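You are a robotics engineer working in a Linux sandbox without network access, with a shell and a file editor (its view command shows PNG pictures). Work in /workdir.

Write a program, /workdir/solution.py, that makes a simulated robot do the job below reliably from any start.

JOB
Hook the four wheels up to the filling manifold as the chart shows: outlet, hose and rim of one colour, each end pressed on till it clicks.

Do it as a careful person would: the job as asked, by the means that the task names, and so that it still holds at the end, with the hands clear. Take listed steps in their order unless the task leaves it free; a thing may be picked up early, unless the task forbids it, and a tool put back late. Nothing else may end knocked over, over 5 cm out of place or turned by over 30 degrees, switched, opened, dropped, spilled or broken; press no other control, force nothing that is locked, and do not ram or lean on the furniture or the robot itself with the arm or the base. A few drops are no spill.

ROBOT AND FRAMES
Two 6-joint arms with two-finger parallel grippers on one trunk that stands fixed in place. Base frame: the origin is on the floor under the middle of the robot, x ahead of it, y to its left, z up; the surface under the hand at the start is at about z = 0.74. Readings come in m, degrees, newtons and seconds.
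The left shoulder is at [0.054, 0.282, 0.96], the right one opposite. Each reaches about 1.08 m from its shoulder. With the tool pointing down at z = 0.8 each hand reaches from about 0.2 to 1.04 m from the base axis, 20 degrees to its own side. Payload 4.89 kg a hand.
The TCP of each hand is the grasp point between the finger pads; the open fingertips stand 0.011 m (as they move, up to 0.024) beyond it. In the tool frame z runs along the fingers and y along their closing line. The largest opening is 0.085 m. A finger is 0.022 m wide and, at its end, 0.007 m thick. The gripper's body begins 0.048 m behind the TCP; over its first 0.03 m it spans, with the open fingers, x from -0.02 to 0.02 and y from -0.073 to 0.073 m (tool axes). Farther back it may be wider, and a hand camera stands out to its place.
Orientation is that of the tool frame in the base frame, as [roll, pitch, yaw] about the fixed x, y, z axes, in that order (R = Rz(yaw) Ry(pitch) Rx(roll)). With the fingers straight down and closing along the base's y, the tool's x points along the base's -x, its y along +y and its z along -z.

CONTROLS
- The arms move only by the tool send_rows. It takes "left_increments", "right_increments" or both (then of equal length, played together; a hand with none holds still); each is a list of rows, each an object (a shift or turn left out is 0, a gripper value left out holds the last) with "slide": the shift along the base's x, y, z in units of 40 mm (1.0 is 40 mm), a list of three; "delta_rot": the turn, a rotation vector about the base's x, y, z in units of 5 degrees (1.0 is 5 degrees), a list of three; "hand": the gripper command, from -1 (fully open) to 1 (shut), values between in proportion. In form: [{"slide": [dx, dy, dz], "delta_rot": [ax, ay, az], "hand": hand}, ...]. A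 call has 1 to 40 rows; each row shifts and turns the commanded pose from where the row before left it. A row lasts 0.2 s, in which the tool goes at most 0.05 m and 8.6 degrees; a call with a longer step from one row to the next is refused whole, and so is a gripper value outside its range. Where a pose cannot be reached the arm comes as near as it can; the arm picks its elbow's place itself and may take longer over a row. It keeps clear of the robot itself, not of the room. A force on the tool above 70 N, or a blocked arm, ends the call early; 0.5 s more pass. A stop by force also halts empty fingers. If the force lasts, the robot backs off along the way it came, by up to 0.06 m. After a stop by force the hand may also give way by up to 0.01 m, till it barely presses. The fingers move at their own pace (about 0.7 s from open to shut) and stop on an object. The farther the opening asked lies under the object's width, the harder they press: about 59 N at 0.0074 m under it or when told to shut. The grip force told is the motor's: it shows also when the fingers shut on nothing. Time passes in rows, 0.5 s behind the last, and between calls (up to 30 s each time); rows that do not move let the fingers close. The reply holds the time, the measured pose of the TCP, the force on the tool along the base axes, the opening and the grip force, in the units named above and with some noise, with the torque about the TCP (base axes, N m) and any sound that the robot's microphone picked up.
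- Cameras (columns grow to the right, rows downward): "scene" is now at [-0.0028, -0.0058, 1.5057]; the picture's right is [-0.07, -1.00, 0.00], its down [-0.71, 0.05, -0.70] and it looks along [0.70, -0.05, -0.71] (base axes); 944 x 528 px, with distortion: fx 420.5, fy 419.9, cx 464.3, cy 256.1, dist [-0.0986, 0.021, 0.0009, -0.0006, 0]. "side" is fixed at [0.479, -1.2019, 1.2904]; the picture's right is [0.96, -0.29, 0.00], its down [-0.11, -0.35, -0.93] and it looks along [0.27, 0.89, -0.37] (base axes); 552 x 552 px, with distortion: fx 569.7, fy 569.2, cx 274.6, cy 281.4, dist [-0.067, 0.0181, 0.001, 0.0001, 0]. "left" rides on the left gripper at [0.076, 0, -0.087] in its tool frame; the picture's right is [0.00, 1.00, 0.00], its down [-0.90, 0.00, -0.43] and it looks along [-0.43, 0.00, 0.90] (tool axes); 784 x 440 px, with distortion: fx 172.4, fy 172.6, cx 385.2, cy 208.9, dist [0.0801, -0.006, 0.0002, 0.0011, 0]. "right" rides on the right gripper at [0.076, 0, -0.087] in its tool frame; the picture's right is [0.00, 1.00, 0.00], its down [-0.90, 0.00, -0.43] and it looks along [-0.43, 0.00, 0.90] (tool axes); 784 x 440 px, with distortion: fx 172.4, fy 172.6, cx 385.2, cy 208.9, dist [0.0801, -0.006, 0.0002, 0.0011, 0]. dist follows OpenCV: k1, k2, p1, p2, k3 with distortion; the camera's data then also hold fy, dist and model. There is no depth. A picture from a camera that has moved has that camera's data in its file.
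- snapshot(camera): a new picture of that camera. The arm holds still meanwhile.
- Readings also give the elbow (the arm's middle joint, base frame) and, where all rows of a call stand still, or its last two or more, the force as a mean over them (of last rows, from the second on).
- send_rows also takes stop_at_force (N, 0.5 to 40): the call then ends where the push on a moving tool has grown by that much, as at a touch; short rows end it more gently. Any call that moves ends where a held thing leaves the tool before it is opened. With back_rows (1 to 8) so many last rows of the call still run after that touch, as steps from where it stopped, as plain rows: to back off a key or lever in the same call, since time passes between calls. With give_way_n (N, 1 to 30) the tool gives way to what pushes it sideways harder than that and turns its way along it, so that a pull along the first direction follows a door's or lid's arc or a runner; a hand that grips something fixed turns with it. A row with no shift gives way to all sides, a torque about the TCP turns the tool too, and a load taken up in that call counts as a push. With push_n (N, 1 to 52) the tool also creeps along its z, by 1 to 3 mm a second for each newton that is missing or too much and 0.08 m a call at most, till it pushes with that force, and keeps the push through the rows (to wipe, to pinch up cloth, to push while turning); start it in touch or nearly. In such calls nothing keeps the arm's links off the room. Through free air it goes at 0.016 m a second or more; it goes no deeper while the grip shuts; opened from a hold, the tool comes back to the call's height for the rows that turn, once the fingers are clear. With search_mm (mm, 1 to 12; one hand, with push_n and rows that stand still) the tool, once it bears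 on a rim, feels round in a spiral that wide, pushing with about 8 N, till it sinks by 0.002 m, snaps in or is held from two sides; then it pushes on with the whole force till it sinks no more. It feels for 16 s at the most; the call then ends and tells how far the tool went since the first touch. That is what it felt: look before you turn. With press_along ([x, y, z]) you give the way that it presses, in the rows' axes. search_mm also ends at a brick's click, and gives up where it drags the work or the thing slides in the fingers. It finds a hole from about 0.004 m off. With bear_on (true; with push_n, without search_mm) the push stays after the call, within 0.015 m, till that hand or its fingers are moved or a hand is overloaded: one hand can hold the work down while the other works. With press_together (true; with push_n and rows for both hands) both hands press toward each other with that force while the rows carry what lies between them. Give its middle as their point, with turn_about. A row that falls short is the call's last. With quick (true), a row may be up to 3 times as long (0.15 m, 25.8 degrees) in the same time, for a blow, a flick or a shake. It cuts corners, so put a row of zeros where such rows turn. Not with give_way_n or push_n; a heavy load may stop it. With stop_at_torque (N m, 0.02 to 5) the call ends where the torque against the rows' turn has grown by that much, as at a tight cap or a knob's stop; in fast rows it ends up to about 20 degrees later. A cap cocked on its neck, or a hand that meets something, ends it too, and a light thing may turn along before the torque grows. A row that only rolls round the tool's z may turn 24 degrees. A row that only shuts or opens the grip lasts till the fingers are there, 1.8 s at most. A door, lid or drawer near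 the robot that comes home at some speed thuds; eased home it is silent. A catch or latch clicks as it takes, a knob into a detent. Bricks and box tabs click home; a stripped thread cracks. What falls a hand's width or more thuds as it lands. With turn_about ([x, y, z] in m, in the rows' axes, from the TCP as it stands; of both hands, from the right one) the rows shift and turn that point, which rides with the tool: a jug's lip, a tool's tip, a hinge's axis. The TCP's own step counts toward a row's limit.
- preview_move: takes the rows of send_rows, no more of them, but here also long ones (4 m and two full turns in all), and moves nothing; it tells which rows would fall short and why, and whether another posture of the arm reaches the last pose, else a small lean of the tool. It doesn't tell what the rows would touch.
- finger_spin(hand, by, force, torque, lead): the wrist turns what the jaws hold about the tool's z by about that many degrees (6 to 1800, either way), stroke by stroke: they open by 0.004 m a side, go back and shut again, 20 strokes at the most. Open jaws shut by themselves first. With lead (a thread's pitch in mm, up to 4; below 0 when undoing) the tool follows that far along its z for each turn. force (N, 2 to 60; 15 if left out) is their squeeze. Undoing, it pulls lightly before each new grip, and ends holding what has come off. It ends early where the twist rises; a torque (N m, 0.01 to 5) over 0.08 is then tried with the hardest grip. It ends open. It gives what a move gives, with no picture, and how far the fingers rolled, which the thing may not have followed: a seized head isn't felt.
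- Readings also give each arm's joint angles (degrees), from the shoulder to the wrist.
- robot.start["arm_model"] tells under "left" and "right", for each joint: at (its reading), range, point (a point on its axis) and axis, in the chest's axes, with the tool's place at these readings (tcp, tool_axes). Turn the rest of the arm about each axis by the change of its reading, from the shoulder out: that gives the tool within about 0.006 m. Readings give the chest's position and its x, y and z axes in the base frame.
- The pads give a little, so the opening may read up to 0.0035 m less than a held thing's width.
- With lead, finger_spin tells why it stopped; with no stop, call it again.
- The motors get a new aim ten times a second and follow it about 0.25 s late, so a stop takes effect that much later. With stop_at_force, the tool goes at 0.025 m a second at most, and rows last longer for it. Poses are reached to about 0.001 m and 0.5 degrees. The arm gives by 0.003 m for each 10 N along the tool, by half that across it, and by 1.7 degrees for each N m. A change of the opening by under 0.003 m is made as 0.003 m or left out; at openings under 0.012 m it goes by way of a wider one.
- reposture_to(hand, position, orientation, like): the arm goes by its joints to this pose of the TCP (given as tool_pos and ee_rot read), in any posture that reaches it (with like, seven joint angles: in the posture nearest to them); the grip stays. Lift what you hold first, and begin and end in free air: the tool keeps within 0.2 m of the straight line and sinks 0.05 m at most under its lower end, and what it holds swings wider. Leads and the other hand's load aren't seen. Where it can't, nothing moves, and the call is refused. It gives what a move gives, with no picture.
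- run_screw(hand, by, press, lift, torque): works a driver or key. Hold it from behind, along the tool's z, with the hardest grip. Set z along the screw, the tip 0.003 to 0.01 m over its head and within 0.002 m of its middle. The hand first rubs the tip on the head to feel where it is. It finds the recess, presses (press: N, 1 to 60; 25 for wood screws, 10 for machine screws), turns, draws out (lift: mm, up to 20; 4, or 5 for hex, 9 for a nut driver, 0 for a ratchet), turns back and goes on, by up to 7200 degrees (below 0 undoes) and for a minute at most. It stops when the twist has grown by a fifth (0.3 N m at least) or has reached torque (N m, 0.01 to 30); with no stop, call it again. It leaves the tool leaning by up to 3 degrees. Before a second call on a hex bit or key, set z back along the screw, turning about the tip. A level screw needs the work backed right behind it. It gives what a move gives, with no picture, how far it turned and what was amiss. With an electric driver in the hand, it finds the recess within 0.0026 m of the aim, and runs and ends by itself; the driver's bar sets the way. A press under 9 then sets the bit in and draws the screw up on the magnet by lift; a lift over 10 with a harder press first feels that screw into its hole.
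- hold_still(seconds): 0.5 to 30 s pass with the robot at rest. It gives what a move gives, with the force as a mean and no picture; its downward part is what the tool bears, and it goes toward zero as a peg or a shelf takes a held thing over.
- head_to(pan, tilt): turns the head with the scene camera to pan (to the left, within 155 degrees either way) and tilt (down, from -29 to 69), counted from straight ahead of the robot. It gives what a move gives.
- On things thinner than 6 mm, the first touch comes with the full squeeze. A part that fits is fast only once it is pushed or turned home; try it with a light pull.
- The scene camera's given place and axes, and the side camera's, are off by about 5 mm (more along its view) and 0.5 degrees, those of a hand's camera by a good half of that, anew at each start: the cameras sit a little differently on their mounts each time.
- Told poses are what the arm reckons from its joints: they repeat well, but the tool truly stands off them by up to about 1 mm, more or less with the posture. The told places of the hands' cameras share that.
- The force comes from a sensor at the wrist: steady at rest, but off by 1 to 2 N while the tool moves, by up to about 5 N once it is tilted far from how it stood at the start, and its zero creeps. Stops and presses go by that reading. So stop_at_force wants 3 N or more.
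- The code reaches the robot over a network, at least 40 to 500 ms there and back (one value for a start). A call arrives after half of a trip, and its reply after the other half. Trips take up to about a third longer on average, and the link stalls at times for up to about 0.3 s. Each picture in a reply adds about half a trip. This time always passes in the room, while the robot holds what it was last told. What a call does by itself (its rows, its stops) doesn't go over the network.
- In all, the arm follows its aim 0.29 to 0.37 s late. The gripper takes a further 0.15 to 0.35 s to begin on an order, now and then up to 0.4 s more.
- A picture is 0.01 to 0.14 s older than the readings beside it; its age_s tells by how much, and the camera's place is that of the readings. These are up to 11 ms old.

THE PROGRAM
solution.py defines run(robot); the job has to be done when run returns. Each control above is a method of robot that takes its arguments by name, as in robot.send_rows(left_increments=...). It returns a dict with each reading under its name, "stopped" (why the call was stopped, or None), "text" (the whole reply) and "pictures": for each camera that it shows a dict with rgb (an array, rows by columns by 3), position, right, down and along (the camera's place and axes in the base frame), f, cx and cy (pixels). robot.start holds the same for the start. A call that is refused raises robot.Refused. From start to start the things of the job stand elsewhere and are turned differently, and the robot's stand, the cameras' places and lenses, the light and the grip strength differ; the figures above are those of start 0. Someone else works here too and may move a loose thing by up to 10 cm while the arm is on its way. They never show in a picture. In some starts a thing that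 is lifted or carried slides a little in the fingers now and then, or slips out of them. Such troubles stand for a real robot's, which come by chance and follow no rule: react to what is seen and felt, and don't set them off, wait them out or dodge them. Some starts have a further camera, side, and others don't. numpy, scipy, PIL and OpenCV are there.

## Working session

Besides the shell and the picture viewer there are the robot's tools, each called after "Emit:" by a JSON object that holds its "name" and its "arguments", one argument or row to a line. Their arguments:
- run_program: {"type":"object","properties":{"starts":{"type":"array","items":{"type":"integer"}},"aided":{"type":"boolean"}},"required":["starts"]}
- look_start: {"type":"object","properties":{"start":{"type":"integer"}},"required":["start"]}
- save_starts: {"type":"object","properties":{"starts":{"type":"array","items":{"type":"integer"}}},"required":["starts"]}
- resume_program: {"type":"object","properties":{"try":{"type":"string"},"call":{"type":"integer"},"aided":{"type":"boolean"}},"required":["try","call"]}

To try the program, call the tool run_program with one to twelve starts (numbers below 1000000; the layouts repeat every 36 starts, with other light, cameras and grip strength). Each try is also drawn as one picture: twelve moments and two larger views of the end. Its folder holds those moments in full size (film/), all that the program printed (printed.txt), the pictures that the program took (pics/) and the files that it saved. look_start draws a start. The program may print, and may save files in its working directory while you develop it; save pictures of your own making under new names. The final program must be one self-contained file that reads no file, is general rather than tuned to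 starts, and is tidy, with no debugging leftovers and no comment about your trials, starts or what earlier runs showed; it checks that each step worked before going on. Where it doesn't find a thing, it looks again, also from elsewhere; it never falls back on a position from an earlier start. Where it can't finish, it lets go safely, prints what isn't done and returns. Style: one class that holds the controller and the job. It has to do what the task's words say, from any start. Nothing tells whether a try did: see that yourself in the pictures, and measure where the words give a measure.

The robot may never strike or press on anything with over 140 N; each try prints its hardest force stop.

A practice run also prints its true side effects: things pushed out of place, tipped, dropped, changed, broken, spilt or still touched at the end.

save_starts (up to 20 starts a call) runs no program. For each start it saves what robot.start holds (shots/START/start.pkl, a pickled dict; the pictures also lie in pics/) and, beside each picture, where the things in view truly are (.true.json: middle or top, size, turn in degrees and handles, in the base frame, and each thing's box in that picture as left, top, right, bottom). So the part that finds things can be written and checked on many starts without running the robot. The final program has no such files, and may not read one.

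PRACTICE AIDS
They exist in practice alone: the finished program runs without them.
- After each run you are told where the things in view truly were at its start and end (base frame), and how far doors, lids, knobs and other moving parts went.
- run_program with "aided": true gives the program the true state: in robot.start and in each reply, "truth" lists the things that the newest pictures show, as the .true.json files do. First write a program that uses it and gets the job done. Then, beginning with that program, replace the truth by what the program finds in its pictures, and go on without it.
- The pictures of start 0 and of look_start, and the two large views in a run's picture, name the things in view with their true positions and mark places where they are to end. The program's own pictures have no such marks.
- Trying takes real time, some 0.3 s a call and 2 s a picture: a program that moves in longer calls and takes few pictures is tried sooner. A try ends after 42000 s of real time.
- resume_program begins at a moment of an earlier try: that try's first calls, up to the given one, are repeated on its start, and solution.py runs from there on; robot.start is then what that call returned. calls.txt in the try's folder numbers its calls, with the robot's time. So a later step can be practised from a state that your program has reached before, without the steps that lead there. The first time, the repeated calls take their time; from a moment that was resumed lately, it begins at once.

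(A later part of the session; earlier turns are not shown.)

View /workdir/tmp/m0.png

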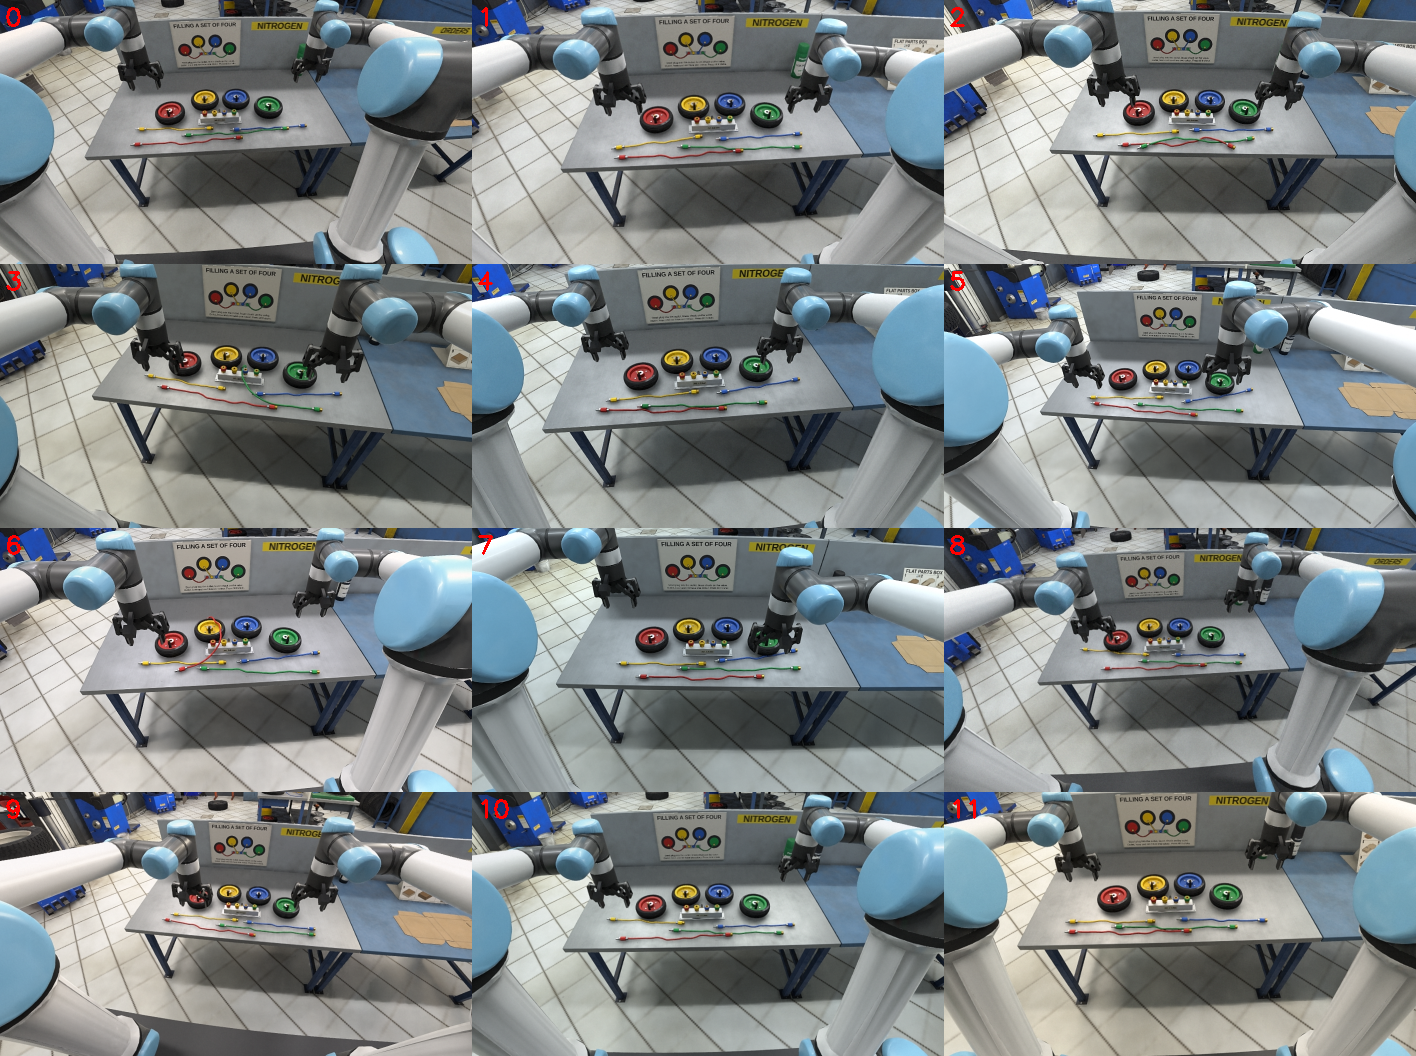

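View /workdir/tmp/m1.png

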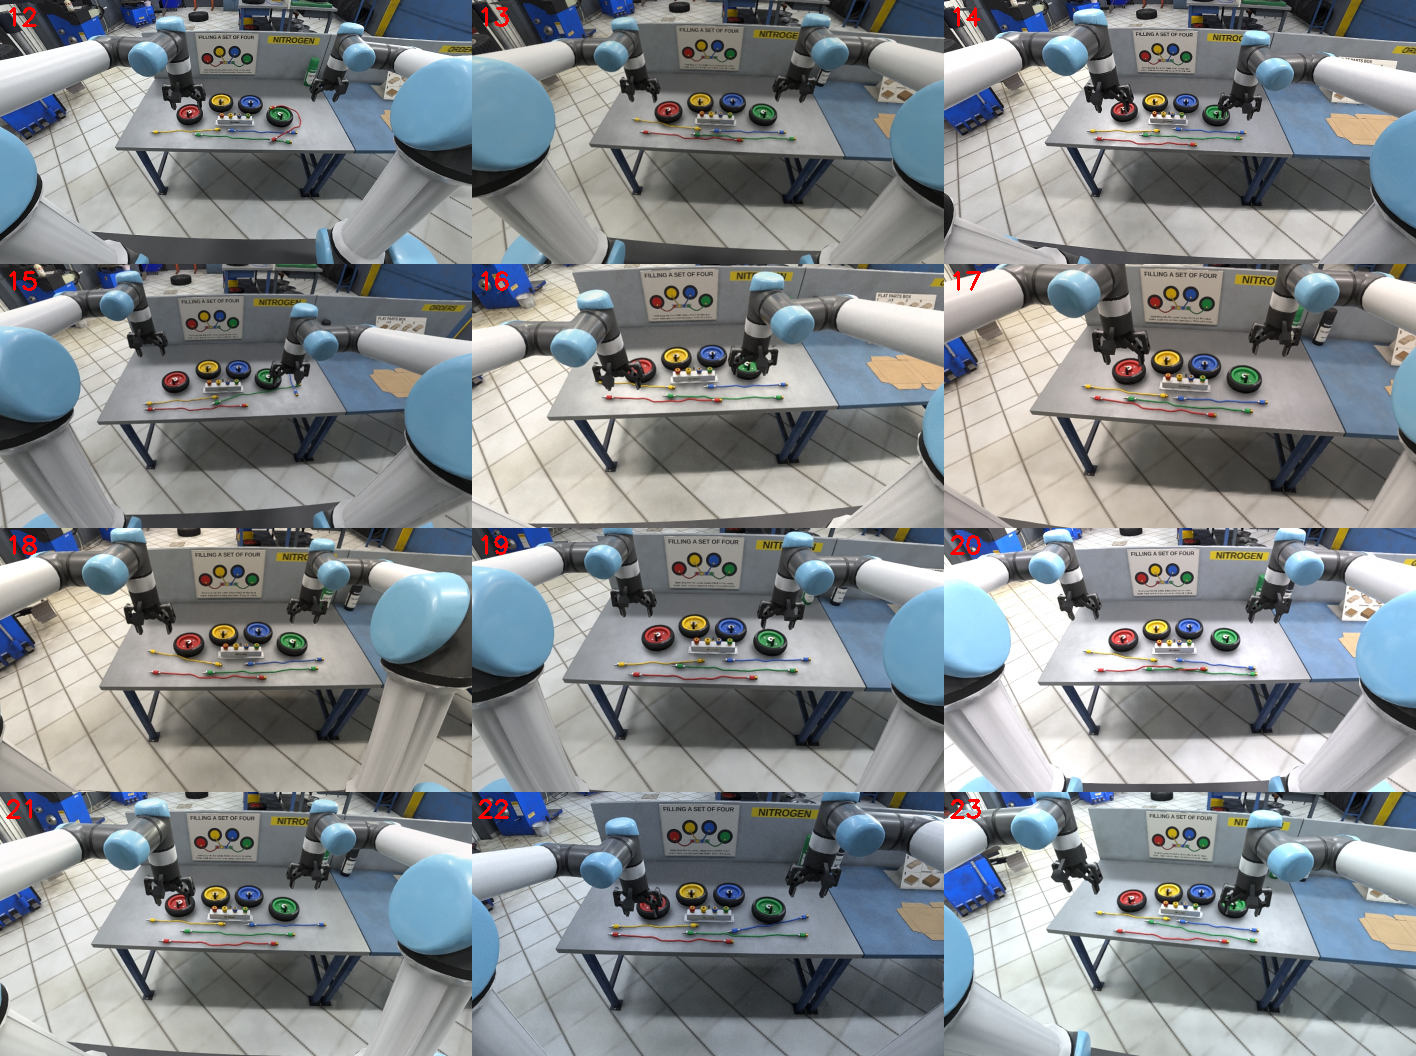

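View /workdir/tmp/m2.png

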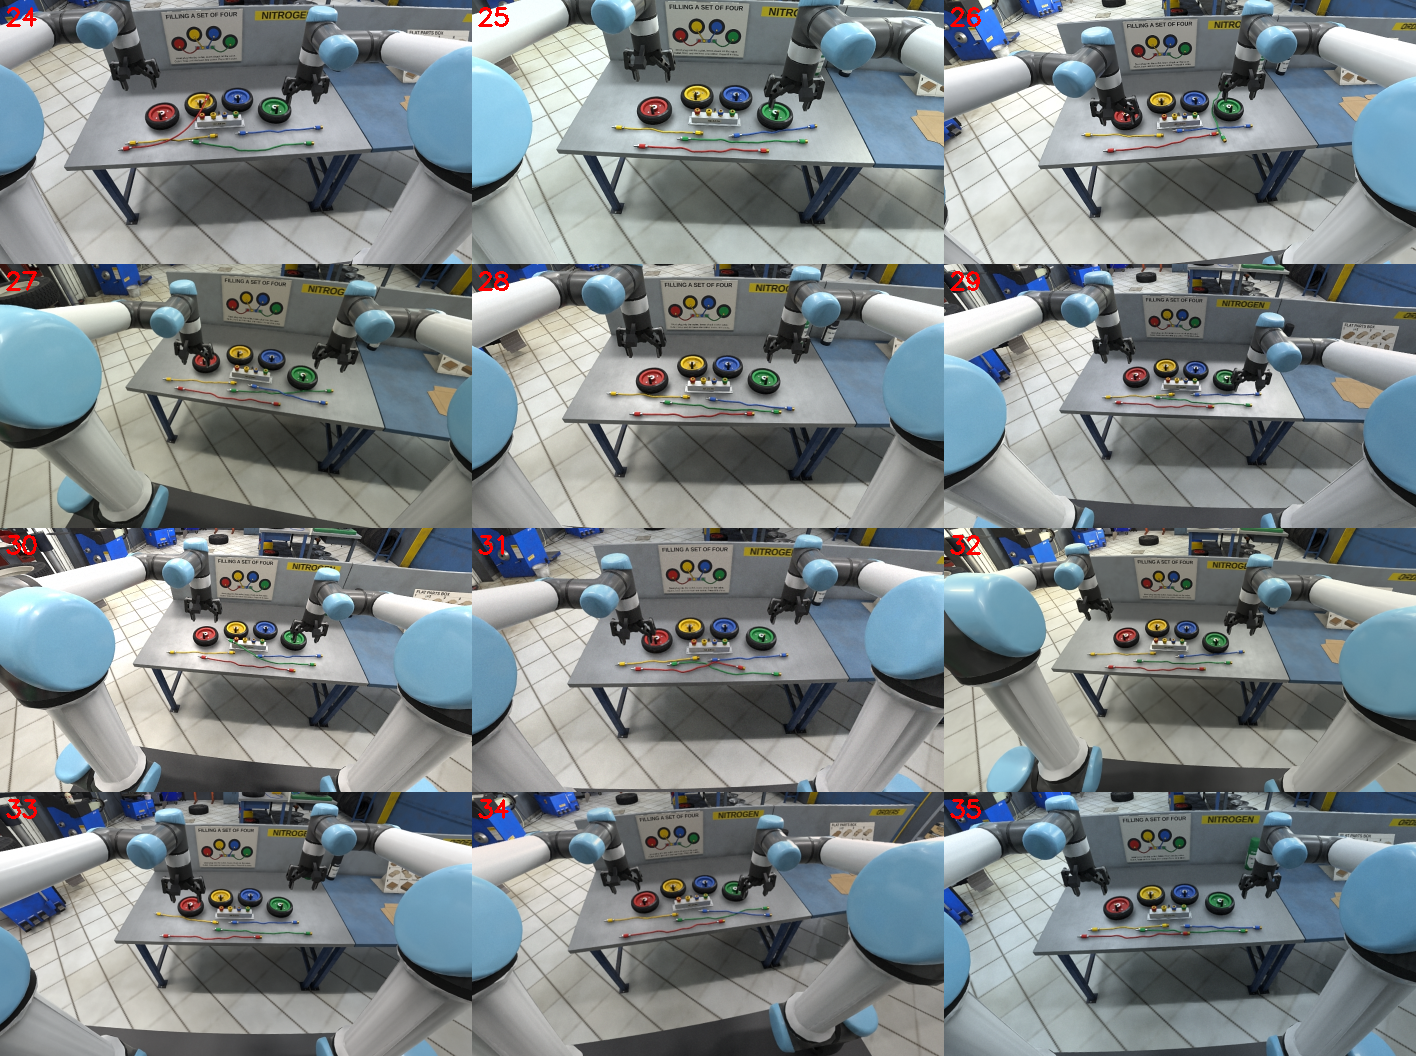

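```bash
cd /workdir; cat > tmp/m.py <<'E'
import cv2, numpy as np, pickle, json
ims=[]
for s in [3,6,12,15,24,26,30,2]:
    d=pickle.load(open(f'shots/{s}/start.pkl','rb'))
    t=json.load(open(f'shots/{s}/pics/000_scene.true.json'))['things']
    b=np.array([x['box'] for x in t]); cx=(b[:,0].min()+b[:,2].max())//2; cy=(b[:,1].min()+b[:,3].max())//2
    im=d['pictures']['scene']['rgb'][:,:,::-1][cy-80:cy+80,cx-220:cx+220].copy()
    im=cv2.resize(im,None,fx=2,fy=2,interpolation=cv2.INTER_CUBIC)
    cv2.putText(im,str(s),(5,25),0,0.8,(0,0,255),2)
    ims.append(im)
    print(s)
    for x in t:
        print('   ',{k:v for k,v in x.items() if k not in('box','corners','size')}) if s in (3,12,15,30) else 0
cv2.imwrite(f'tmp/a.png',np.vstack([np.hstack(ims[i*2:i*2+2]) for i in range(4)]))
d=pickle.load(open(f'shots/17/start.pkl','rb'))
cv2.imwrite('tmp/b.png',cv2.resize(d['pictures']['scene']['rgb'][0:140,380:580,::-1],None,fx=5,fy=5,interpolation=cv2.INTER_CUBIC))
E
python tmp/m.py
```

```text
3
    {'name': 'red filling hose', 'centre': [0.715, 0.186, 0.744], 'top_z': 0.749}
    {'name': 'red hose plug', 'centre': [0.743, 0.433, 0.749], 'yaw': -179.0, 'tilt': 90, 'foot_top_z': [0.74, 0.758]}
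    {'name': 'red valve chuck', 'centre': [0.693, -0.055, 0.749], 'yaw': -178.0, 'tilt': 90, 'foot_top_z': [0.74, 0.758]}
    {'name': 'green filling hose', 'centre': [0.759, -0.024, 0.762], 'top_z': 0.786}
    {'name': 'green hose plug', 'centre': [0.929, 0.085, 0.756], 'yaw': 98.0, 'tilt': 62, 'foot_top_z': [0.732, 0.781]}
    {'name': 'green valve chuck', 'centre': [0.707, -0.241, 0.749], 'yaw': -20.0, 'tilt': 90, 'foot_top_z': [0.74, 0.758]}
    {'name': 'yellow filling hose', 'centre': [0.792, 0.345, 0.745], 'top_z': 0.749}
    {'name': 'yellow hose plug', 'centre': [0.808, 0.523, 0.749], 'yaw': -178.0, 'tilt': 90, 'foot_top_z': [0.74, 0.758]}
    {'name': 'yellow valve chuck', 'centre': [0.773, 0.175, 0.749], 'yaw': 178.0, 'tilt': 90, 'foot_top_z': [0.74, 0.758]}
    {'name': 'blue filling hose', 'centre': [0.79, -0.171, 0.745], 'top_z': 0.749}
    {'name': 'blue hose plug', 'centre': [0.761, 0.006, 0.749], 'yaw': -162.0, 'tilt': 90, 'foot_top_z': [0.74, 0.758]}
    {'name': 'blue valve chuck', 'centre': [0.814, -0.341, 0.749], 'yaw': -166.0, 'tilt': 90, 'foot_top_z': [0.74, 0.758]}Traceback (most recent call last):
  File "/workdir/tmp/m.py", line 6, in <module>
    b=np.array([x['box'] for x in t]); cx=(b[:,0].min()+b[:,2].max())//2; cy=(b[:,1].min()+b[:,3].max())//2
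                ~^^^^^^^
KeyError: 'box'
```

View /workdir/tmp/a.png

```text
The path /workdir/tmp/a.png does not exist. Please provide a valid path.
```

View /workdir/tmp/b.png

```text
The path /workdir/tmp/b.png does not exist. Please provide a valid path.
```

```bash
cd /workdir; sed -i "s/for x in t\]); cx/for x in t if 'box' in x]); cx/" tmp/m.py; python tmp/m.py | tail -50; cat shots/*/pics/*.true.json | grep -o '"name": "[^"]*"' | sort | uniq -c
```

```text
6
12
    {'name': 'red filling hose', 'centre': [0.806, -0.327, 0.764], 'top_z': 0.797}
    {'name': 'red hose plug', 'centre': [0.656, -0.202, 0.755], 'yaw': 24.0, 'tilt': 85, 'foot_top_z': [0.74, 0.771]}
    {'name': 'red valve chuck', 'centre': [0.877, -0.226, 0.798], 'yaw': -153.0, 'tilt': 91, 'foot_top_z': [0.786, 0.81]}
    {'name': 'green filling hose', 'centre': [0.676, -0.044, 0.744], 'top_z': 0.749}
    {'name': 'green hose plug', 'centre': [0.692, 0.205, 0.749], 'yaw': 173.0, 'tilt': 90, 'foot_top_z': [0.74, 0.758]}
    {'name': 'green valve chuck', 'centre': [0.648, -0.284, 0.749], 'yaw': 138.0, 'tilt': 90, 'foot_top_z': [0.74, 0.758]}
    {'name': 'yellow filling hose', 'centre': [0.723, 0.272, 0.745], 'top_z': 0.749}
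    {'name': 'yellow hose plug', 'centre': [0.707, 0.45, 0.749], 'yaw': -168.0, 'tilt': 90, 'foot_top_z': [0.74, 0.758]}
    {'name': 'yellow valve chuck', 'centre': [0.734, 0.101, 0.749], 'yaw': -172.0, 'tilt': 90, 'foot_top_z': [0.74, 0.758]}
    {'name': 'blue filling hose', 'centre': [0.724, -0.157, 0.745], 'top_z': 0.749}
    {'name': 'blue hose plug', 'centre': [0.728, 0.022, 0.749], 'yaw': -173.0, 'tilt': 90, 'foot_top_z': [0.74, 0.758]}
    {'name': 'blue valve chuck', 'centre': [0.717, -0.329, 0.749], 'yaw': -179.0, 'tilt': 90, 'foot_top_z': [0.74, 0.758]}
    {'name': 'green-rimmed wheel', 'centre': [0.837, -0.268, 0.779], 'yaw': -90.0, 'tilt': 0, 'foot_top_z': [0.74, 0.818]}
15
    {'name': 'red filling hose', 'centre': [0.664, 0.137, 0.744], 'top_z': 0.749}
    {'name': 'red hose plug', 'centre': [0.664, 0.386, 0.749], 'yaw': -173.0, 'tilt': 90, 'foot_top_z': [0.74, 0.758]}
    {'name': 'red valve chuck', 'centre': [0.666, -0.104, 0.749], 'yaw': -176.0, 'tilt': 90, 'foot_top_z': [0.74, 0.758]}
    {'name': 'green filling hose', 'centre': [0.761, -0.196, 0.744], 'top_z': 0.749}
    {'name': 'green hose plug', 'centre': [0.692, 0.042, 0.749], 'yaw': -152.0, 'tilt': 90, 'foot_top_z': [0.74, 0.758]}
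    {'name': 'green valve chuck', 'centre': [0.808, -0.433, 0.749], 'yaw': 160.0, 'tilt': 90, 'foot_top_z': [0.74, 0.758]}
    {'name': 'yellow filling hose', 'centre': [0.722, 0.221, 0.745], 'top_z': 0.749}
    {'name': 'yellow hose plug', 'centre': [0.705, 0.399, 0.749], 'yaw': -168.0, 'tilt': 90, 'foot_top_z': [0.74, 0.758]}
    {'name': 'yellow valve chuck', 'centre': [0.734, 0.05, 0.749], 'yaw': -171.0, 'tilt': 90, 'foot_top_z': [0.74, 0.758]}
    {'name': 'blue filling hose', 'centre': [0.912, -0.428, 0.75], 'top_z': 0.755}
    {'name': 'blue hose plug', 'centre': [1.074, -0.5, 0.749], 'yaw': 59.0, 'tilt': 90, 'foot_top_z': [0.736, 0.762]}
    {'name': 'blue valve chuck', 'centre': [0.745, -0.406, 0.751], 'yaw': -92.0, 'tilt': 84, 'foot_top_z': [0.736, 0.765]}
    {'name': 'red-rimmed wheel', 'centre': [0.856, 0.273, 0.779], 'yaw': -94.0, 'tilt': 0, 'foot_top_z': [0.74, 0.818]}
    {'name': 'green-rimmed wheel', 'centre': [0.855, -0.265, 0.779], 'yaw': -90.0, 'tilt': 0, 'foot_top_z': [0.74, 0.818]}
24
26
30
    {'name': 'red filling hose', 'centre': [0.66, 0.007, 0.744], 'top_z': 0.749}
    {'name': 'red hose plug', 'centre': [0.684, 0.255, 0.749], 'yaw': 179.0, 'tilt': 90, 'foot_top_z': [0.74, 0.758]}
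    {'name': 'red valve chuck', 'centre': [0.64, -0.234, 0.749], 'yaw': 178.0, 'tilt': 90, 'foot_top_z': [0.74, 0.758]}
    {'name': 'green filling hose', 'centre': [0.714, -0.118, 0.756], 'top_z': 0.789}
    {'name': 'green hose plug', 'centre': [0.797, 0.109, 0.789], 'yaw': 152.0, 'tilt': 90, 'foot_top_z': [0.776, 0.802]}
    {'name': 'green valve chuck', 'centre': [0.695, -0.354, 0.749], 'yaw': -150.0, 'tilt': 90, 'foot_top_z': [0.74, 0.758]}
    {'name': 'yellow filling hose', 'centre': [0.723, 0.268, 0.745], 'top_z': 0.749}
    {'name': 'yellow hose plug', 'centre': [0.703, 0.446, 0.749], 'yaw': -167.0, 'tilt': 90, 'foot_top_z': [0.74, 0.758]}
    {'name': 'yellow valve chuck', 'centre': [0.737, 0.097, 0.749], 'yaw': -171.0, 'tilt': 90, 'foot_top_z': [0.74, 0.758]}
    {'name': 'blue filling hose', 'centre': [0.748, -0.237, 0.745], 'top_z': 0.749}
    {'name': 'blue hose plug', 'centre': [0.725, -0.059, 0.749], 'yaw': -163.0, 'tilt': 90, 'foot_top_z': [0.74, 0.758]}
    {'name': 'blue valve chuck', 'centre': [0.766, -0.407, 0.749], 'yaw': -168.0, 'tilt': 90, 'foot_top_z': [0.74, 0.758]}
    {'name': 'green-rimmed wheel', 'centre': [0.874, -0.27, 0.779], 'yaw': -90.0, 'tilt': 0, 'foot_top_z': [0.74, 0.818]}
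    {'name': 'red-rimmed wheel', 'centre': [0.85, 0.27, 0.779], 'yaw': -92.0, 'tilt': 0, 'foot_top_z': [0.74, 0.818]}
    {'name': 'blue-rimmed wheel', 'centre': [0.95, -0.098, 0.779], 'yaw': -90.0, 'tilt': 0, 'foot_top_z': [0.74, 0.818]}
    {'name': 'yellow-rimmed wheel', 'centre': [0.928, 0.088, 0.779], 'yaw': -91.0, 'tilt': 0, 'foot_top_z': [0.74, 0.818]}
2
    144 "name": "blue filling hose"
    144 "name": "blue hose plug"
    144 "name": "blue valve chuck"
     40 "name": "blue-rimmed wheel"
    144 "name": "green filling hose"
    144 "name": "green hose plug"
    144 "name": "green valve chuck"
    128 "name": "green-rimmed wheel"
    144 "name": "red filling hose"
    144 "name": "red hose plug"
    144 "name": "red valve chuck"
    112 "name": "red-rimmed wheel"
    144 "name": "yellow filling hose"
    144 "name": "yellow hose plug"
    144 "name": "yellow valve chuck"
     24 "name": "yellow-rimmed wheel"
```

View /workdir/tmp/a.png

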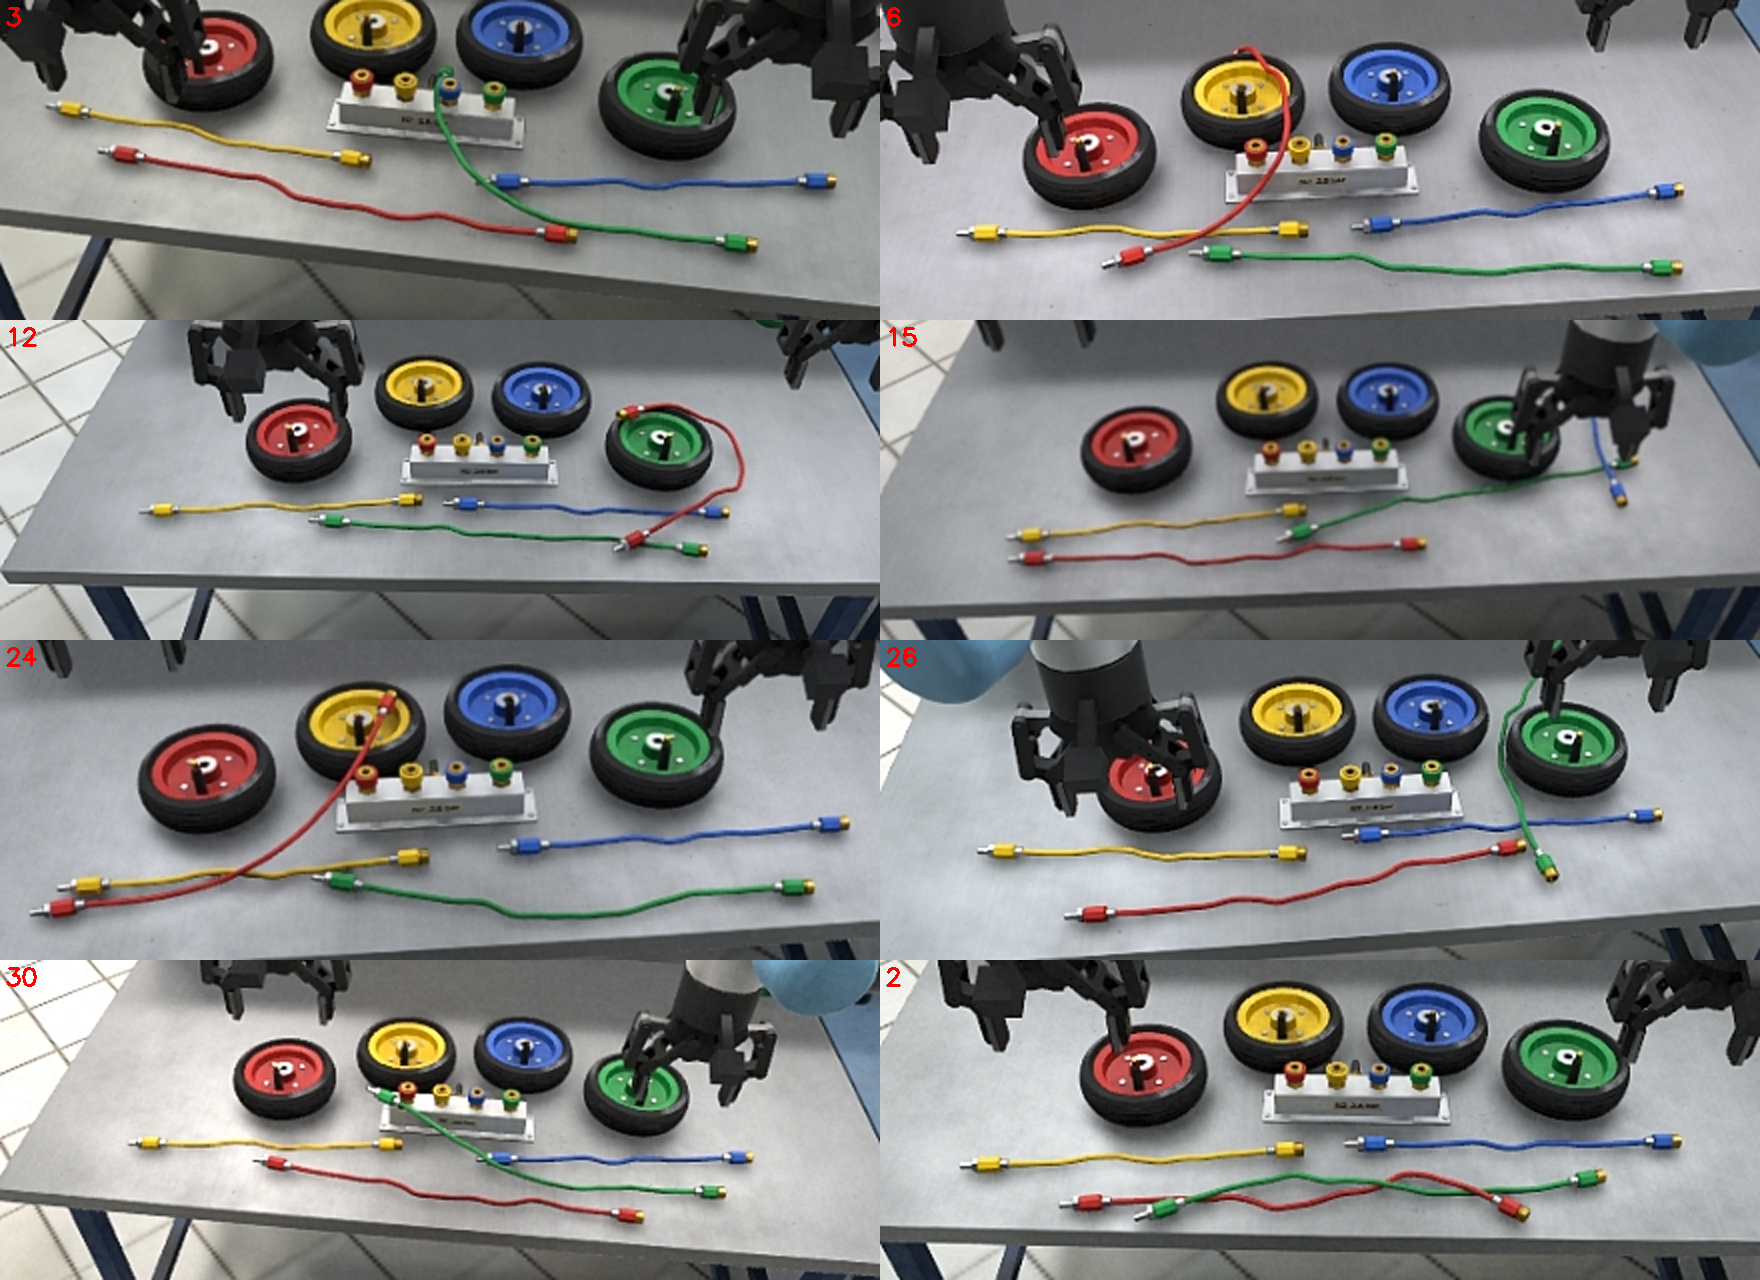

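View /workdir/tmp/b.png

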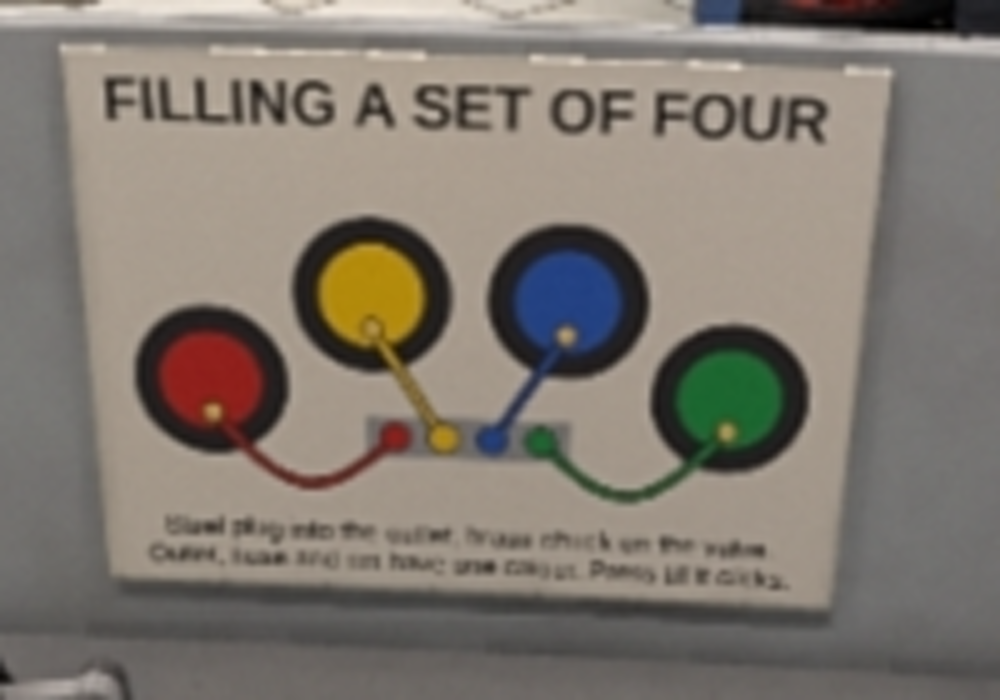

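```bash
cd /workdir; cat > solution.py <<'E'
import numpy as np, pickle
from scipy.spatial.transform import Rotation as Rot

def pose(r,h):
    return np.array(r[h+'_tool_pos']), Rot.from_euler('xyz',r[h+'_ee_rot'],degrees=True).as_matrix()
def frame(z,xh):
    z=np.array(z,float); z/=np.linalg.norm(z); x=np.array(xh,float); x-=z*(x@z); x/=np.linalg.norm(x)
    return np.column_stack([x,np.cross(z,x),z])
class C:
    def __init__(s,robot):
        s.robot=robot; s.r=robot.start; s.n=0
    def move(s,h,p,R,hand=None,**kw):
        p0,R0=pose(s.r,h)
        d=np.array(p)-p0; w=Rot.from_matrix(R@R0.T).as_rotvec(degrees=True)
        n=int(max(np.linalg.norm(d)/0.04,np.linalg.norm(w)/8))+1
        row={'slide':list(d/n/0.04),'delta_rot':list(w/n/5)}
        if hand is not None: row['hand']=hand
        s.r=s.robot.send_rows(**{h+'_increments':[row]*n},**kw)
        print(s.r['text']); print(list(s.r.keys()), list(s.r.get('pictures',{})))
    def snap(s,c):
        r=s.robot.snapshot(camera=c)
        print('SNAP',r['text'],list(r.keys()))
        pickle.dump(r,open(f'snap{s.n}.pkl','wb')); s.n+=1
def run(robot):
    c=C(robot)
    print(robot.start.get('truth'))
    print(dir(robot))
    D=frame([0,0,-1],[-1,0,0])
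    c.move('left',[0.86,0.02,0.90],D); c.snap('left')
    c.move('left',[0.86,0.0,0.85],D); c.snap('left')
    F=frame([1,0,-1],[-1,0,0])
    c.move('left',[0.82,0.0,0.87],F); c.snap('left')
    c.move('left',[0.82,0.265,0.87],F); c.snap('left'); c.snap('scene')
    c.move('left',[0.86,0.265,0.86],D); c.snap('left')
    c.move('left',[0.70,0.40,0.79],D); c.snap('left')
    c.move('left',[0.73,0.06,0.79],D); c.snap('left')
    c.move('left',[0.73,0.06,0.85],D,hand=1); c.move('left',[0.73,0.06,0.86],D,hand=1); c.snap('left'); c.snap('side')
    c.move('right',[0.73,-0.10,0.95],frame([0,1,-0.3],[0,0,1])); c.snap('right')
    print(robot.preview_move(left_increments=[{'slide':[10,0,0]}]))
E
```

```text
(no output)
```

Emit:
{"name": "run_program", "arguments": {
  "starts": [0],
  "aided": true
}}

```text
start 0: the program ran to its end; ended at 24 s after 22 calls; force stops 0; side effects: none; picture: runs/003_start0/film.png
truly, at the start (base frame, m): red filling hose middle [0.659, 0.156, 0.744]; red hose plug middle [0.655, 0.405, 0.749], turned -172.0 degrees; red valve chuck middle [0.666, -0.086, 0.749], turned -175.0 degrees; green filling hose middle [0.706, -0.086, 0.744]; green hose plug middle [0.699, 0.163, 0.749], turned -171.0 degrees; green valve chuck middle [0.713, -0.328, 0.749], turned -174.0 degrees; yellow filling hose middle [0.75, 0.227, 0.745]; yellow hose plug middle [0.757, 0.406, 0.749], turned -175.0 degrees; yellow valve chuck middle [0.74, 0.056, 0.749], turned -179.0 degrees; blue filling hose middle [0.726, -0.255, 0.745]; blue hose plug middle [0.722, -0.076, 0.749], turned -171.0 degrees; blue valve chuck middle [0.726, -0.427, 0.749], turned -174.0 degrees; green-rimmed wheel middle [0.867, -0.271, 0.779], turned -93.0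 degrees; red-rimmed wheel middle [0.855, 0.265, 0.779], turned -90.0 degrees
truly, at the end (base frame, m): red filling hose middle [0.659, 0.156, 0.744]; red hose plug middle [0.655, 0.405, 0.749], turned -172.0 degrees; red valve chuck middle [0.666, -0.086, 0.749], turned -175.0 degrees; green filling hose middle [0.706, -0.086, 0.744]; green hose plug middle [0.699, 0.163, 0.749], turned -171.0 degrees; green valve chuck middle [0.713, -0.328, 0.749], turned -174.0 degrees; yellow filling hose middle [0.75, 0.227, 0.745]; yellow hose plug middle [0.757, 0.406, 0.749], turned -175.0 degrees; yellow valve chuck middle [0.74, 0.056, 0.749], turned -179.0 degrees; blue filling hose middle [0.726, -0.255, 0.745]; blue hose plug middle [0.722, -0.076, 0.749], turned -171.0 degrees; blue valve chuck middle [0.726, -0.427, 0.749], turned -174.0 degrees; yellow-rimmed wheel middle [0.955, 0.08, 0.779], turned -91.0 degrees; red-rimmed wheel middle [0.855, 0.265, 0.779], turned -90.0 degrees; green-rimmed wheel middle [0.867, -0.271, 0.779], turned -93.0 degrees; blue-rimmed wheel middle [0.95, -0.098, 0.779], turned -90.0 degrees
 'corners': [[0.655, 0.376, 0.749], [0.655, 0.376, 0.749], [0.666, -0.064, 0.749], [0.666, -0.064, 0.749]], 'top_z': 0.749}, {'name': 'red hose plug', 'centre': [0.655, 0.405, 0.749], 'size': [0.018, 0.018, 0.058], 'yaw': -172.0, 'tilt': 90, 'foot_top_z': [0.74, 0.758]}, {'name': 'red valve chuck', 'centre': [0.666, -0.086, 0.749], 'size': [0.018, 0.018, 0.043], 'yaw': -175.0, 'tilt': 90, 'foot_top_z': [0.74, 0.758]}, {'name': 'green filling hose', 'centre': [0.706, -0.086, 0.744], 'corners': [[0.7, 0.134, 0.749], [0.7, 0.134, 0.749], [0.712, -0.306, 0.749], [0.712, -0.306, 0.749]], 'top_z': 0.749}, {'name': 'green hose plug', 'centre': [0.699,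 0.163, 0.749], 'size': [0.018, 0.018, 0.058], 'yaw': -171.0, 'tilt': 90, 'foot_top_z': [0.74, 0.758]}, {'name': 'green valve chuck', 'centre': [0.713, -0.328, 0.749], 'size': [0.018, 0.018, 0.043], 'yaw': -174.0, 'tilt': 90, 'foot_top_z': [0.74, 0.758]}, {'name': 'yellow filling hose', 'centre': [0.75, 0.227, 0.745], 'corners': [[0.755, 0.377, 0.749], [0.741, 0.077, 0.749], [0.741, 0.077, 0.749], [0.755, 0.377, 0.749]], 'top_z': 0.749}, {'name': 'yellow hose plug', 'centre': [0.757, 0.406, 0.749], 'size': [0.018, 0.018, 0.058], 'yaw': -175.0, 'tilt': 90, 'foot_top_z': [0.74, 0.758]}, {'name': 'yellow valve chuck', 'centre': [0.74, 0.056, 0.749], 'size': [0.018, 0.018, 0.043], 'yaw': -179.0, 'tilt': 90, 'foot_top_z': [0.74, 0.758]}, {'name': 'blue filling hose', 'centre': [0.726, -0.255, 0.745], 'corners': [[0.722, -0.105, 0.749], [0.722, -0.105, 0.749], [0.726, -0.405, 0.749], [0.726, -0.405, 0.749]], 'top_z': 0.749}, {'name': 'blue hose plug', 'centre': [0.722, -0.076, 0.749], 'size': [0.018, 0.018, 0.058], 'yaw': -171.0, 'tilt': 90, 'foot_top_z': [0.74, 0.758]}, {'name': 'blue valve chuck', 'centre': [0.726, -0.427, 0.749], 'size': [0.018, 0.018, 0.043], 'yaw': -174.0, 'tilt': 90, 'foot_top_z': [0.74, 0.758]}, {'name': 'yellow-rimmed wheel', 'centre': [0.955, 0.08, 0.779], 'size': [0.161, 0.161, 0.078], 'yaw': -91.0, 'tilt': 0, 'foot_top_z': [0.74, 0.818]}, {'name': 'red-rimmed wheel', 'centre': [0.855, 0.265, 0.779], 'size': [0.161, 0.161, 0.078], 'yaw': -90.0, 'tilt': 0, 'foot_top_z': [0.74, 0.818]}, {'name': 'green-rimmed wheel', 'centre': [0.867, -0.271, 0.779], 'size': [0.161, 0.161, 0.078], 'yaw': -93.0, 'tilt': 0, 'foot_top_z': [0.74, 0.818]}, {'name': 'blue-rimmed wheel', 'centre': [0.95, -0.098, 0.779], 'size': [0.161, 0.161, 0.078], 'yaw': -90.0, 'tilt': 0,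 'foot_top_z': [0.74, 0.818]}], 'pictures': {}}
```

```bash
cd /workdir; ls -R runs | head -70; cat runs/003_start0/calls.txt | cut -c1-200; cut -c1-300 runs/003_start0/printed.txt | sed -n 2,70p; tail -1 runs/003_start0/printed.txt | cut -c1-1500
```

```text
runs:
003_start0

runs/003_start0:
calls.txt
film
film.png
pics
printed.txt
snap0.pkl
snap1.pkl
snap10.pkl
snap2.pkl
snap3.pkl
snap4.pkl
snap5.pkl
snap6.pkl
snap7.pkl
snap8.pkl
snap9.pkl
solution.py

runs/003_start0/film:
00_0s.png
01_0s.png
02_6s.png
03_6s.png
04_9s.png
05_9s.png
06_17s.png
07_17s.png
08_24s.png
09_24s.png
10_24s.png
11_24s.png

runs/003_start0/pics:
000_left.json
000_left.png
000_right.json
000_right.png
000_scene.json
000_scene.png
000_side.json
000_side.png
002_left.json
002_left.png
004_left.json
004_left.png
007_left.json
007_left.png
009_left.json
009_left.png
010_scene.json
010_scene.png
012_left.json
012_left.png
014_left.json
014_left.png
017_left.json
017_left.png
020_left.json
020_left.png
021_side.json
021_side.png
024_right.json
024_right.png
1 2.8 s send_rows
2 2.9 s snapshot
3 4.2 s send_rows
4 4.4 s snapshot
5 6.5 s send_rows
6 6.6 s snapshot
7 8.9 s send_rows
8 9.1 s snapshot
9 9.3 s snapshot
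10 11.5 s send_rows
11 11.7 s snapshot
12 13.8 s send_rows
13 13.9 s snapshot
14 16.6 s send_rows
15 16.8 s snapshot
16 18.8 s send_rows
17 19.8 s send_rows
18 19.9 s snapshot
19 20.1 s snapshot
20 23.9 s send_rows
21 24.0 s snapshot
22 24.2 s preview_move
['Refused', '__class__', '__copy__', '__deepcopy__', '__delattr__', '__dict__', '__dir__', '__doc__', '__eq__', '__firstlineno__', '__format__', '__ge__', '__getattr__', '__getattribute__', '__getstate__', '__gt__', '__hash__', '__init__', '__init_subclass__', '__le__', '__lt__', '__module__', '__ne
time_s: 2.8
left_tool_pos: [0.8598, 0.0195, 0.8998]
left_ee_rot: [179.9, 0.0, -179.9]
left_force: [-0.6, 0.7, -0.6]
left_moment: [-0.09, -0.09, 0.0]
left_gripper_width: 0.0853
left_gripper_force: 0.1
left_joint angles: [18.0, 67.5, 0.0, 19.6, 87.2, 90.1, 18.1]
left_elbow: [0.4309, 0.292, 1.1219]
right_tool_pos: [0.7084, -0.3675, 1.0425]
right_ee_rot: [-179.9, 0.1, 180.0]
right_force: [-0.2, 0.5, -1.4]
right_moment: [-0.08, -0.03, -0.01]
right_gripper_width: 0.0853
right_gripper_force: 0.1
right_joint angles: [-7.2, 20.8, 0.0, 79.8, 100.8, 90.1, -7.2]
right_elbow: [0.2111, -0.432, 1.3571]
left joints allow a turn about the tool's z of: [190.0, -150.0]
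chest position: [-0.0001, -0.0002, 0.9601]
chest axes: [[1.0, -0.0001, 0.0], [0.0001, 1.0, 0.0], [0.0, 0.0, 1.0]]
head pan, tilt: [-3.9, 45.6]
['stopped', 'text', 'time_s', 'left_tool_pos', 'left_ee_rot', 'left_force', 'left_moment', 'left_gripper_width', 'left_gripper_force', 'left_joint angles', 'left_elbow', 'right_tool_pos', 'right_ee_rot', 'right_force', 'right_moment', 'right_gripper_width', 'right_gripper_force', 'right_joint angles
SNAP taken ['stopped', 'text', 'taken', 'truth', 'pictures']
time_s: 4.2
left_tool_pos: [0.8607, -0.0001, 0.8496]
left_ee_rot: [-180.0, 0.1, -179.9]
left_force: [0.5, 0.8, -0.6]
left_moment: [-0.11, 0.07, 0.01]
left_gripper_width: 0.0853
left_gripper_force: 0.0
left_joint angles: [19.2, 71.0, 0.0, 20.1, 91.2, 90.0, 19.2]
left_elbow: [0.4369, 0.2811, 1.0989]
right_tool_pos: [0.7084, -0.3673, 1.0425]
right_ee_rot: [-179.9, 0.1, 180.0]
right_force: [-0.4, 0.2, -0.6]
right_moment: [-0.05, -0.06, 0.02]
right_gripper_width: 0.0853
right_gripper_force: 0.0
right_joint angles: [-7.2, 20.8, 0.0, 79.8, 100.7, 90.1, -7.2]
right_elbow: [0.2111, -0.432, 1.3571]
left joints allow a turn about the tool's z of: [190.0, -150.0]
chest position: [-0.0001, -0.0001, 0.9601]
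chest axes: [[1.0, 0.0, 0.0], [0.0, 1.0, 0.0], [0.0, 0.0, 1.0]]
head pan, tilt: [-3.9, 45.6]
['stopped', 'text', 'time_s', 'left_tool_pos', 'left_ee_rot', 'left_force', 'left_moment', 'left_gripper_width', 'left_gripper_force', 'left_joint angles', 'left_elbow', 'right_tool_pos', 'right_ee_rot', 'right_force', 'right_moment', 'right_gripper_width', 'right_gripper_force', 'right_joint angles
SNAP taken ['stopped', 'text', 'taken', 'truth', 'pictures']
time_s: 6.5
left_tool_pos: [0.8192, 0.0003, 0.8703]
left_ee_rot: [-179.9, 44.7, 179.6]
left_force: [0.1, 2.1, 2.3]
left_moment: [-0.17, 0.21, -0.17]
left_gripper_width: 0.0853
left_gripper_force: 0.0
left_joint angles: [24.7, 51.6, 0.0, 77.8, 171.5, 106.8, 17.8]
left_elbow: [0.3599, 0.2749, 1.2241]
right_tool_pos: [0.7084, -0.3674, 1.0424]
right_ee_rot: [-179.9, 0.0, 180.0]
right_force: [0.2, -0.3, -0.2]
right_moment: [0.02, 0.02, 0.02]
right_gripper_width: 0.0853
right_gripper_force: 0.2
right_joint angles: [-7.2, 20.8, 0.0, 79.8, 100.7, 90.1, -7.2]
right_elbow: [0.2111, -0.432, 1.3571]
left joints allow a turn about the tool's z of: [190.0, -150.0]
chest position: [-0.0001, -0.0001, 0.9601]
chest axes: [[1.0, 0.0, 0.0], [0.0, 1.0, 0.0], [0.0, 0.0, 1.0]]
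head pan, tilt: [-3.9, 45.6]
['stopped', 'text', 'time_s', 'left_tool_pos', 'left_ee_rot', 'left_force', 'left_moment', 'left_gripper_width', 'left_gripper_force', 'left_joint angles', 'left_elbow', 'right_tool_pos', 'right_ee_rot', 'right_force', 'right_moment', 'right_gripper_width', 'right_gripper_force', 'right_joint angles
{'stopped': None, 'text': 'left hand would fall short: row 1 (row 1: joint 3 at its end (1 is at the shoulder); short by 0.23 m and 0.0 degrees; no clear posture reaches the last pose from here)', 'left hand would fall short': 'row 1 (row 1: joint 3 at its end (1 is at the shoulder); short by 0.23 m and 0.0 degrees; no clear posture reaches the last pose from here)', 'truth': [{'name': 'red filling hose', 'centre': [0.659, 0.156, 0.744], 'corners': [[0.655, 0.376, 0.749], [0.655, 0.376, 0.749], [0.666, -0.064, 0.749], [0.666, -0.064, 0.749]], 'top_z': 0.749}, {'name': 'red hose plug', 'centre': [0.655, 0.405, 0.749], 'size': [0.018, 0.018, 0.058], 'yaw': -172.0, 'tilt': 90, 'foot_top_z': [0.74, 0.758]}, {'name': 'red valve chuck', 'centre': [0.666, -0.086, 0.749], 'size': [0.018, 0.018, 0.043], 'yaw': -175.0, 'tilt': 90, 'foot_top_z': [0.74, 0.758]}, {'name': 'green filling hose', 'centre': [0.706, -0.086, 0.744], 'corners': [[0.7, 0.134, 0.749], [0.7, 0.134, 0.749], [0.712, -0.306, 0.749], [0.712, -0.306, 0.749]], 'top_z': 0.749}, {'name': 'green hose plug', 'centre': [0.699, 0.163, 0.749], 'size': [0.018, 0.018, 0.058], 'yaw': -171.0, 'tilt': 90, 'foot_top_z': [0.74, 0.758]}, {'name': 'green valve chuck', 'centre': [0.713, -0.328, 0.749], 'size': [0.018, 0.018, 0.043], 'yaw': -174.0, 'tilt': 90, 'foot_top_z': [0.74, 0.758]}, {'name': 'yellow filling hose', 'centre': [0.75, 0.227, 0.745], 'corners': [[0.755, 0.377, 0.749], [0.741, 0.077, 0.749],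 [0.741, 0.077, 0.749], [0.755
```

```bash
cd /workdir; cat > tmp/mont.py <<'E'
import cv2,sys,numpy as np
# usage: mont.py out cols scale [crop x0,y0,x1,y1|-] files...
out,cols,sc,crop=sys.argv[1],int(sys.argv[2]),float(sys.argv[3]),sys.argv[4]
ims=[]
for f in sys.argv[5:]:
    im=cv2.imread(f)
    if crop!='-':
        x0,y0,x1,y1=map(int,crop.split(',')); im=im[y0:y1,x0:x1]
    im=cv2.resize(im,None,fx=sc,fy=sc,interpolation=cv2.INTER_CUBIC if sc>1 else cv2.INTER_AREA)
    cv2.putText(im,f.split('/')[-1][:-4],(3,14),0,0.5,(255,0,255),1)
    ims.append(im)
H=max(i.shape[0] for i in ims); W=max(i.shape[1] for i in ims)
rows=(len(ims)+cols-1)//cols
M=np.zeros((H*rows,W*cols,3),np.uint8)
for k,i in enumerate(ims): M[k//cols*H:k//cols*H+i.shape[0],k%cols*W:k%cols*W+i.shape[1]]=i
cv2.imwrite(out,M)
E
P=runs/003_start0/pics; python tmp/mont.py tmp/a.png 2 1 - $P/002_left.png $P/004_left.png $P/007_left.png $P/009_left.png $P/012_left.png $P/014_left.png $P/020_left.png $P/024_right.png
```

```text
(no output)
```

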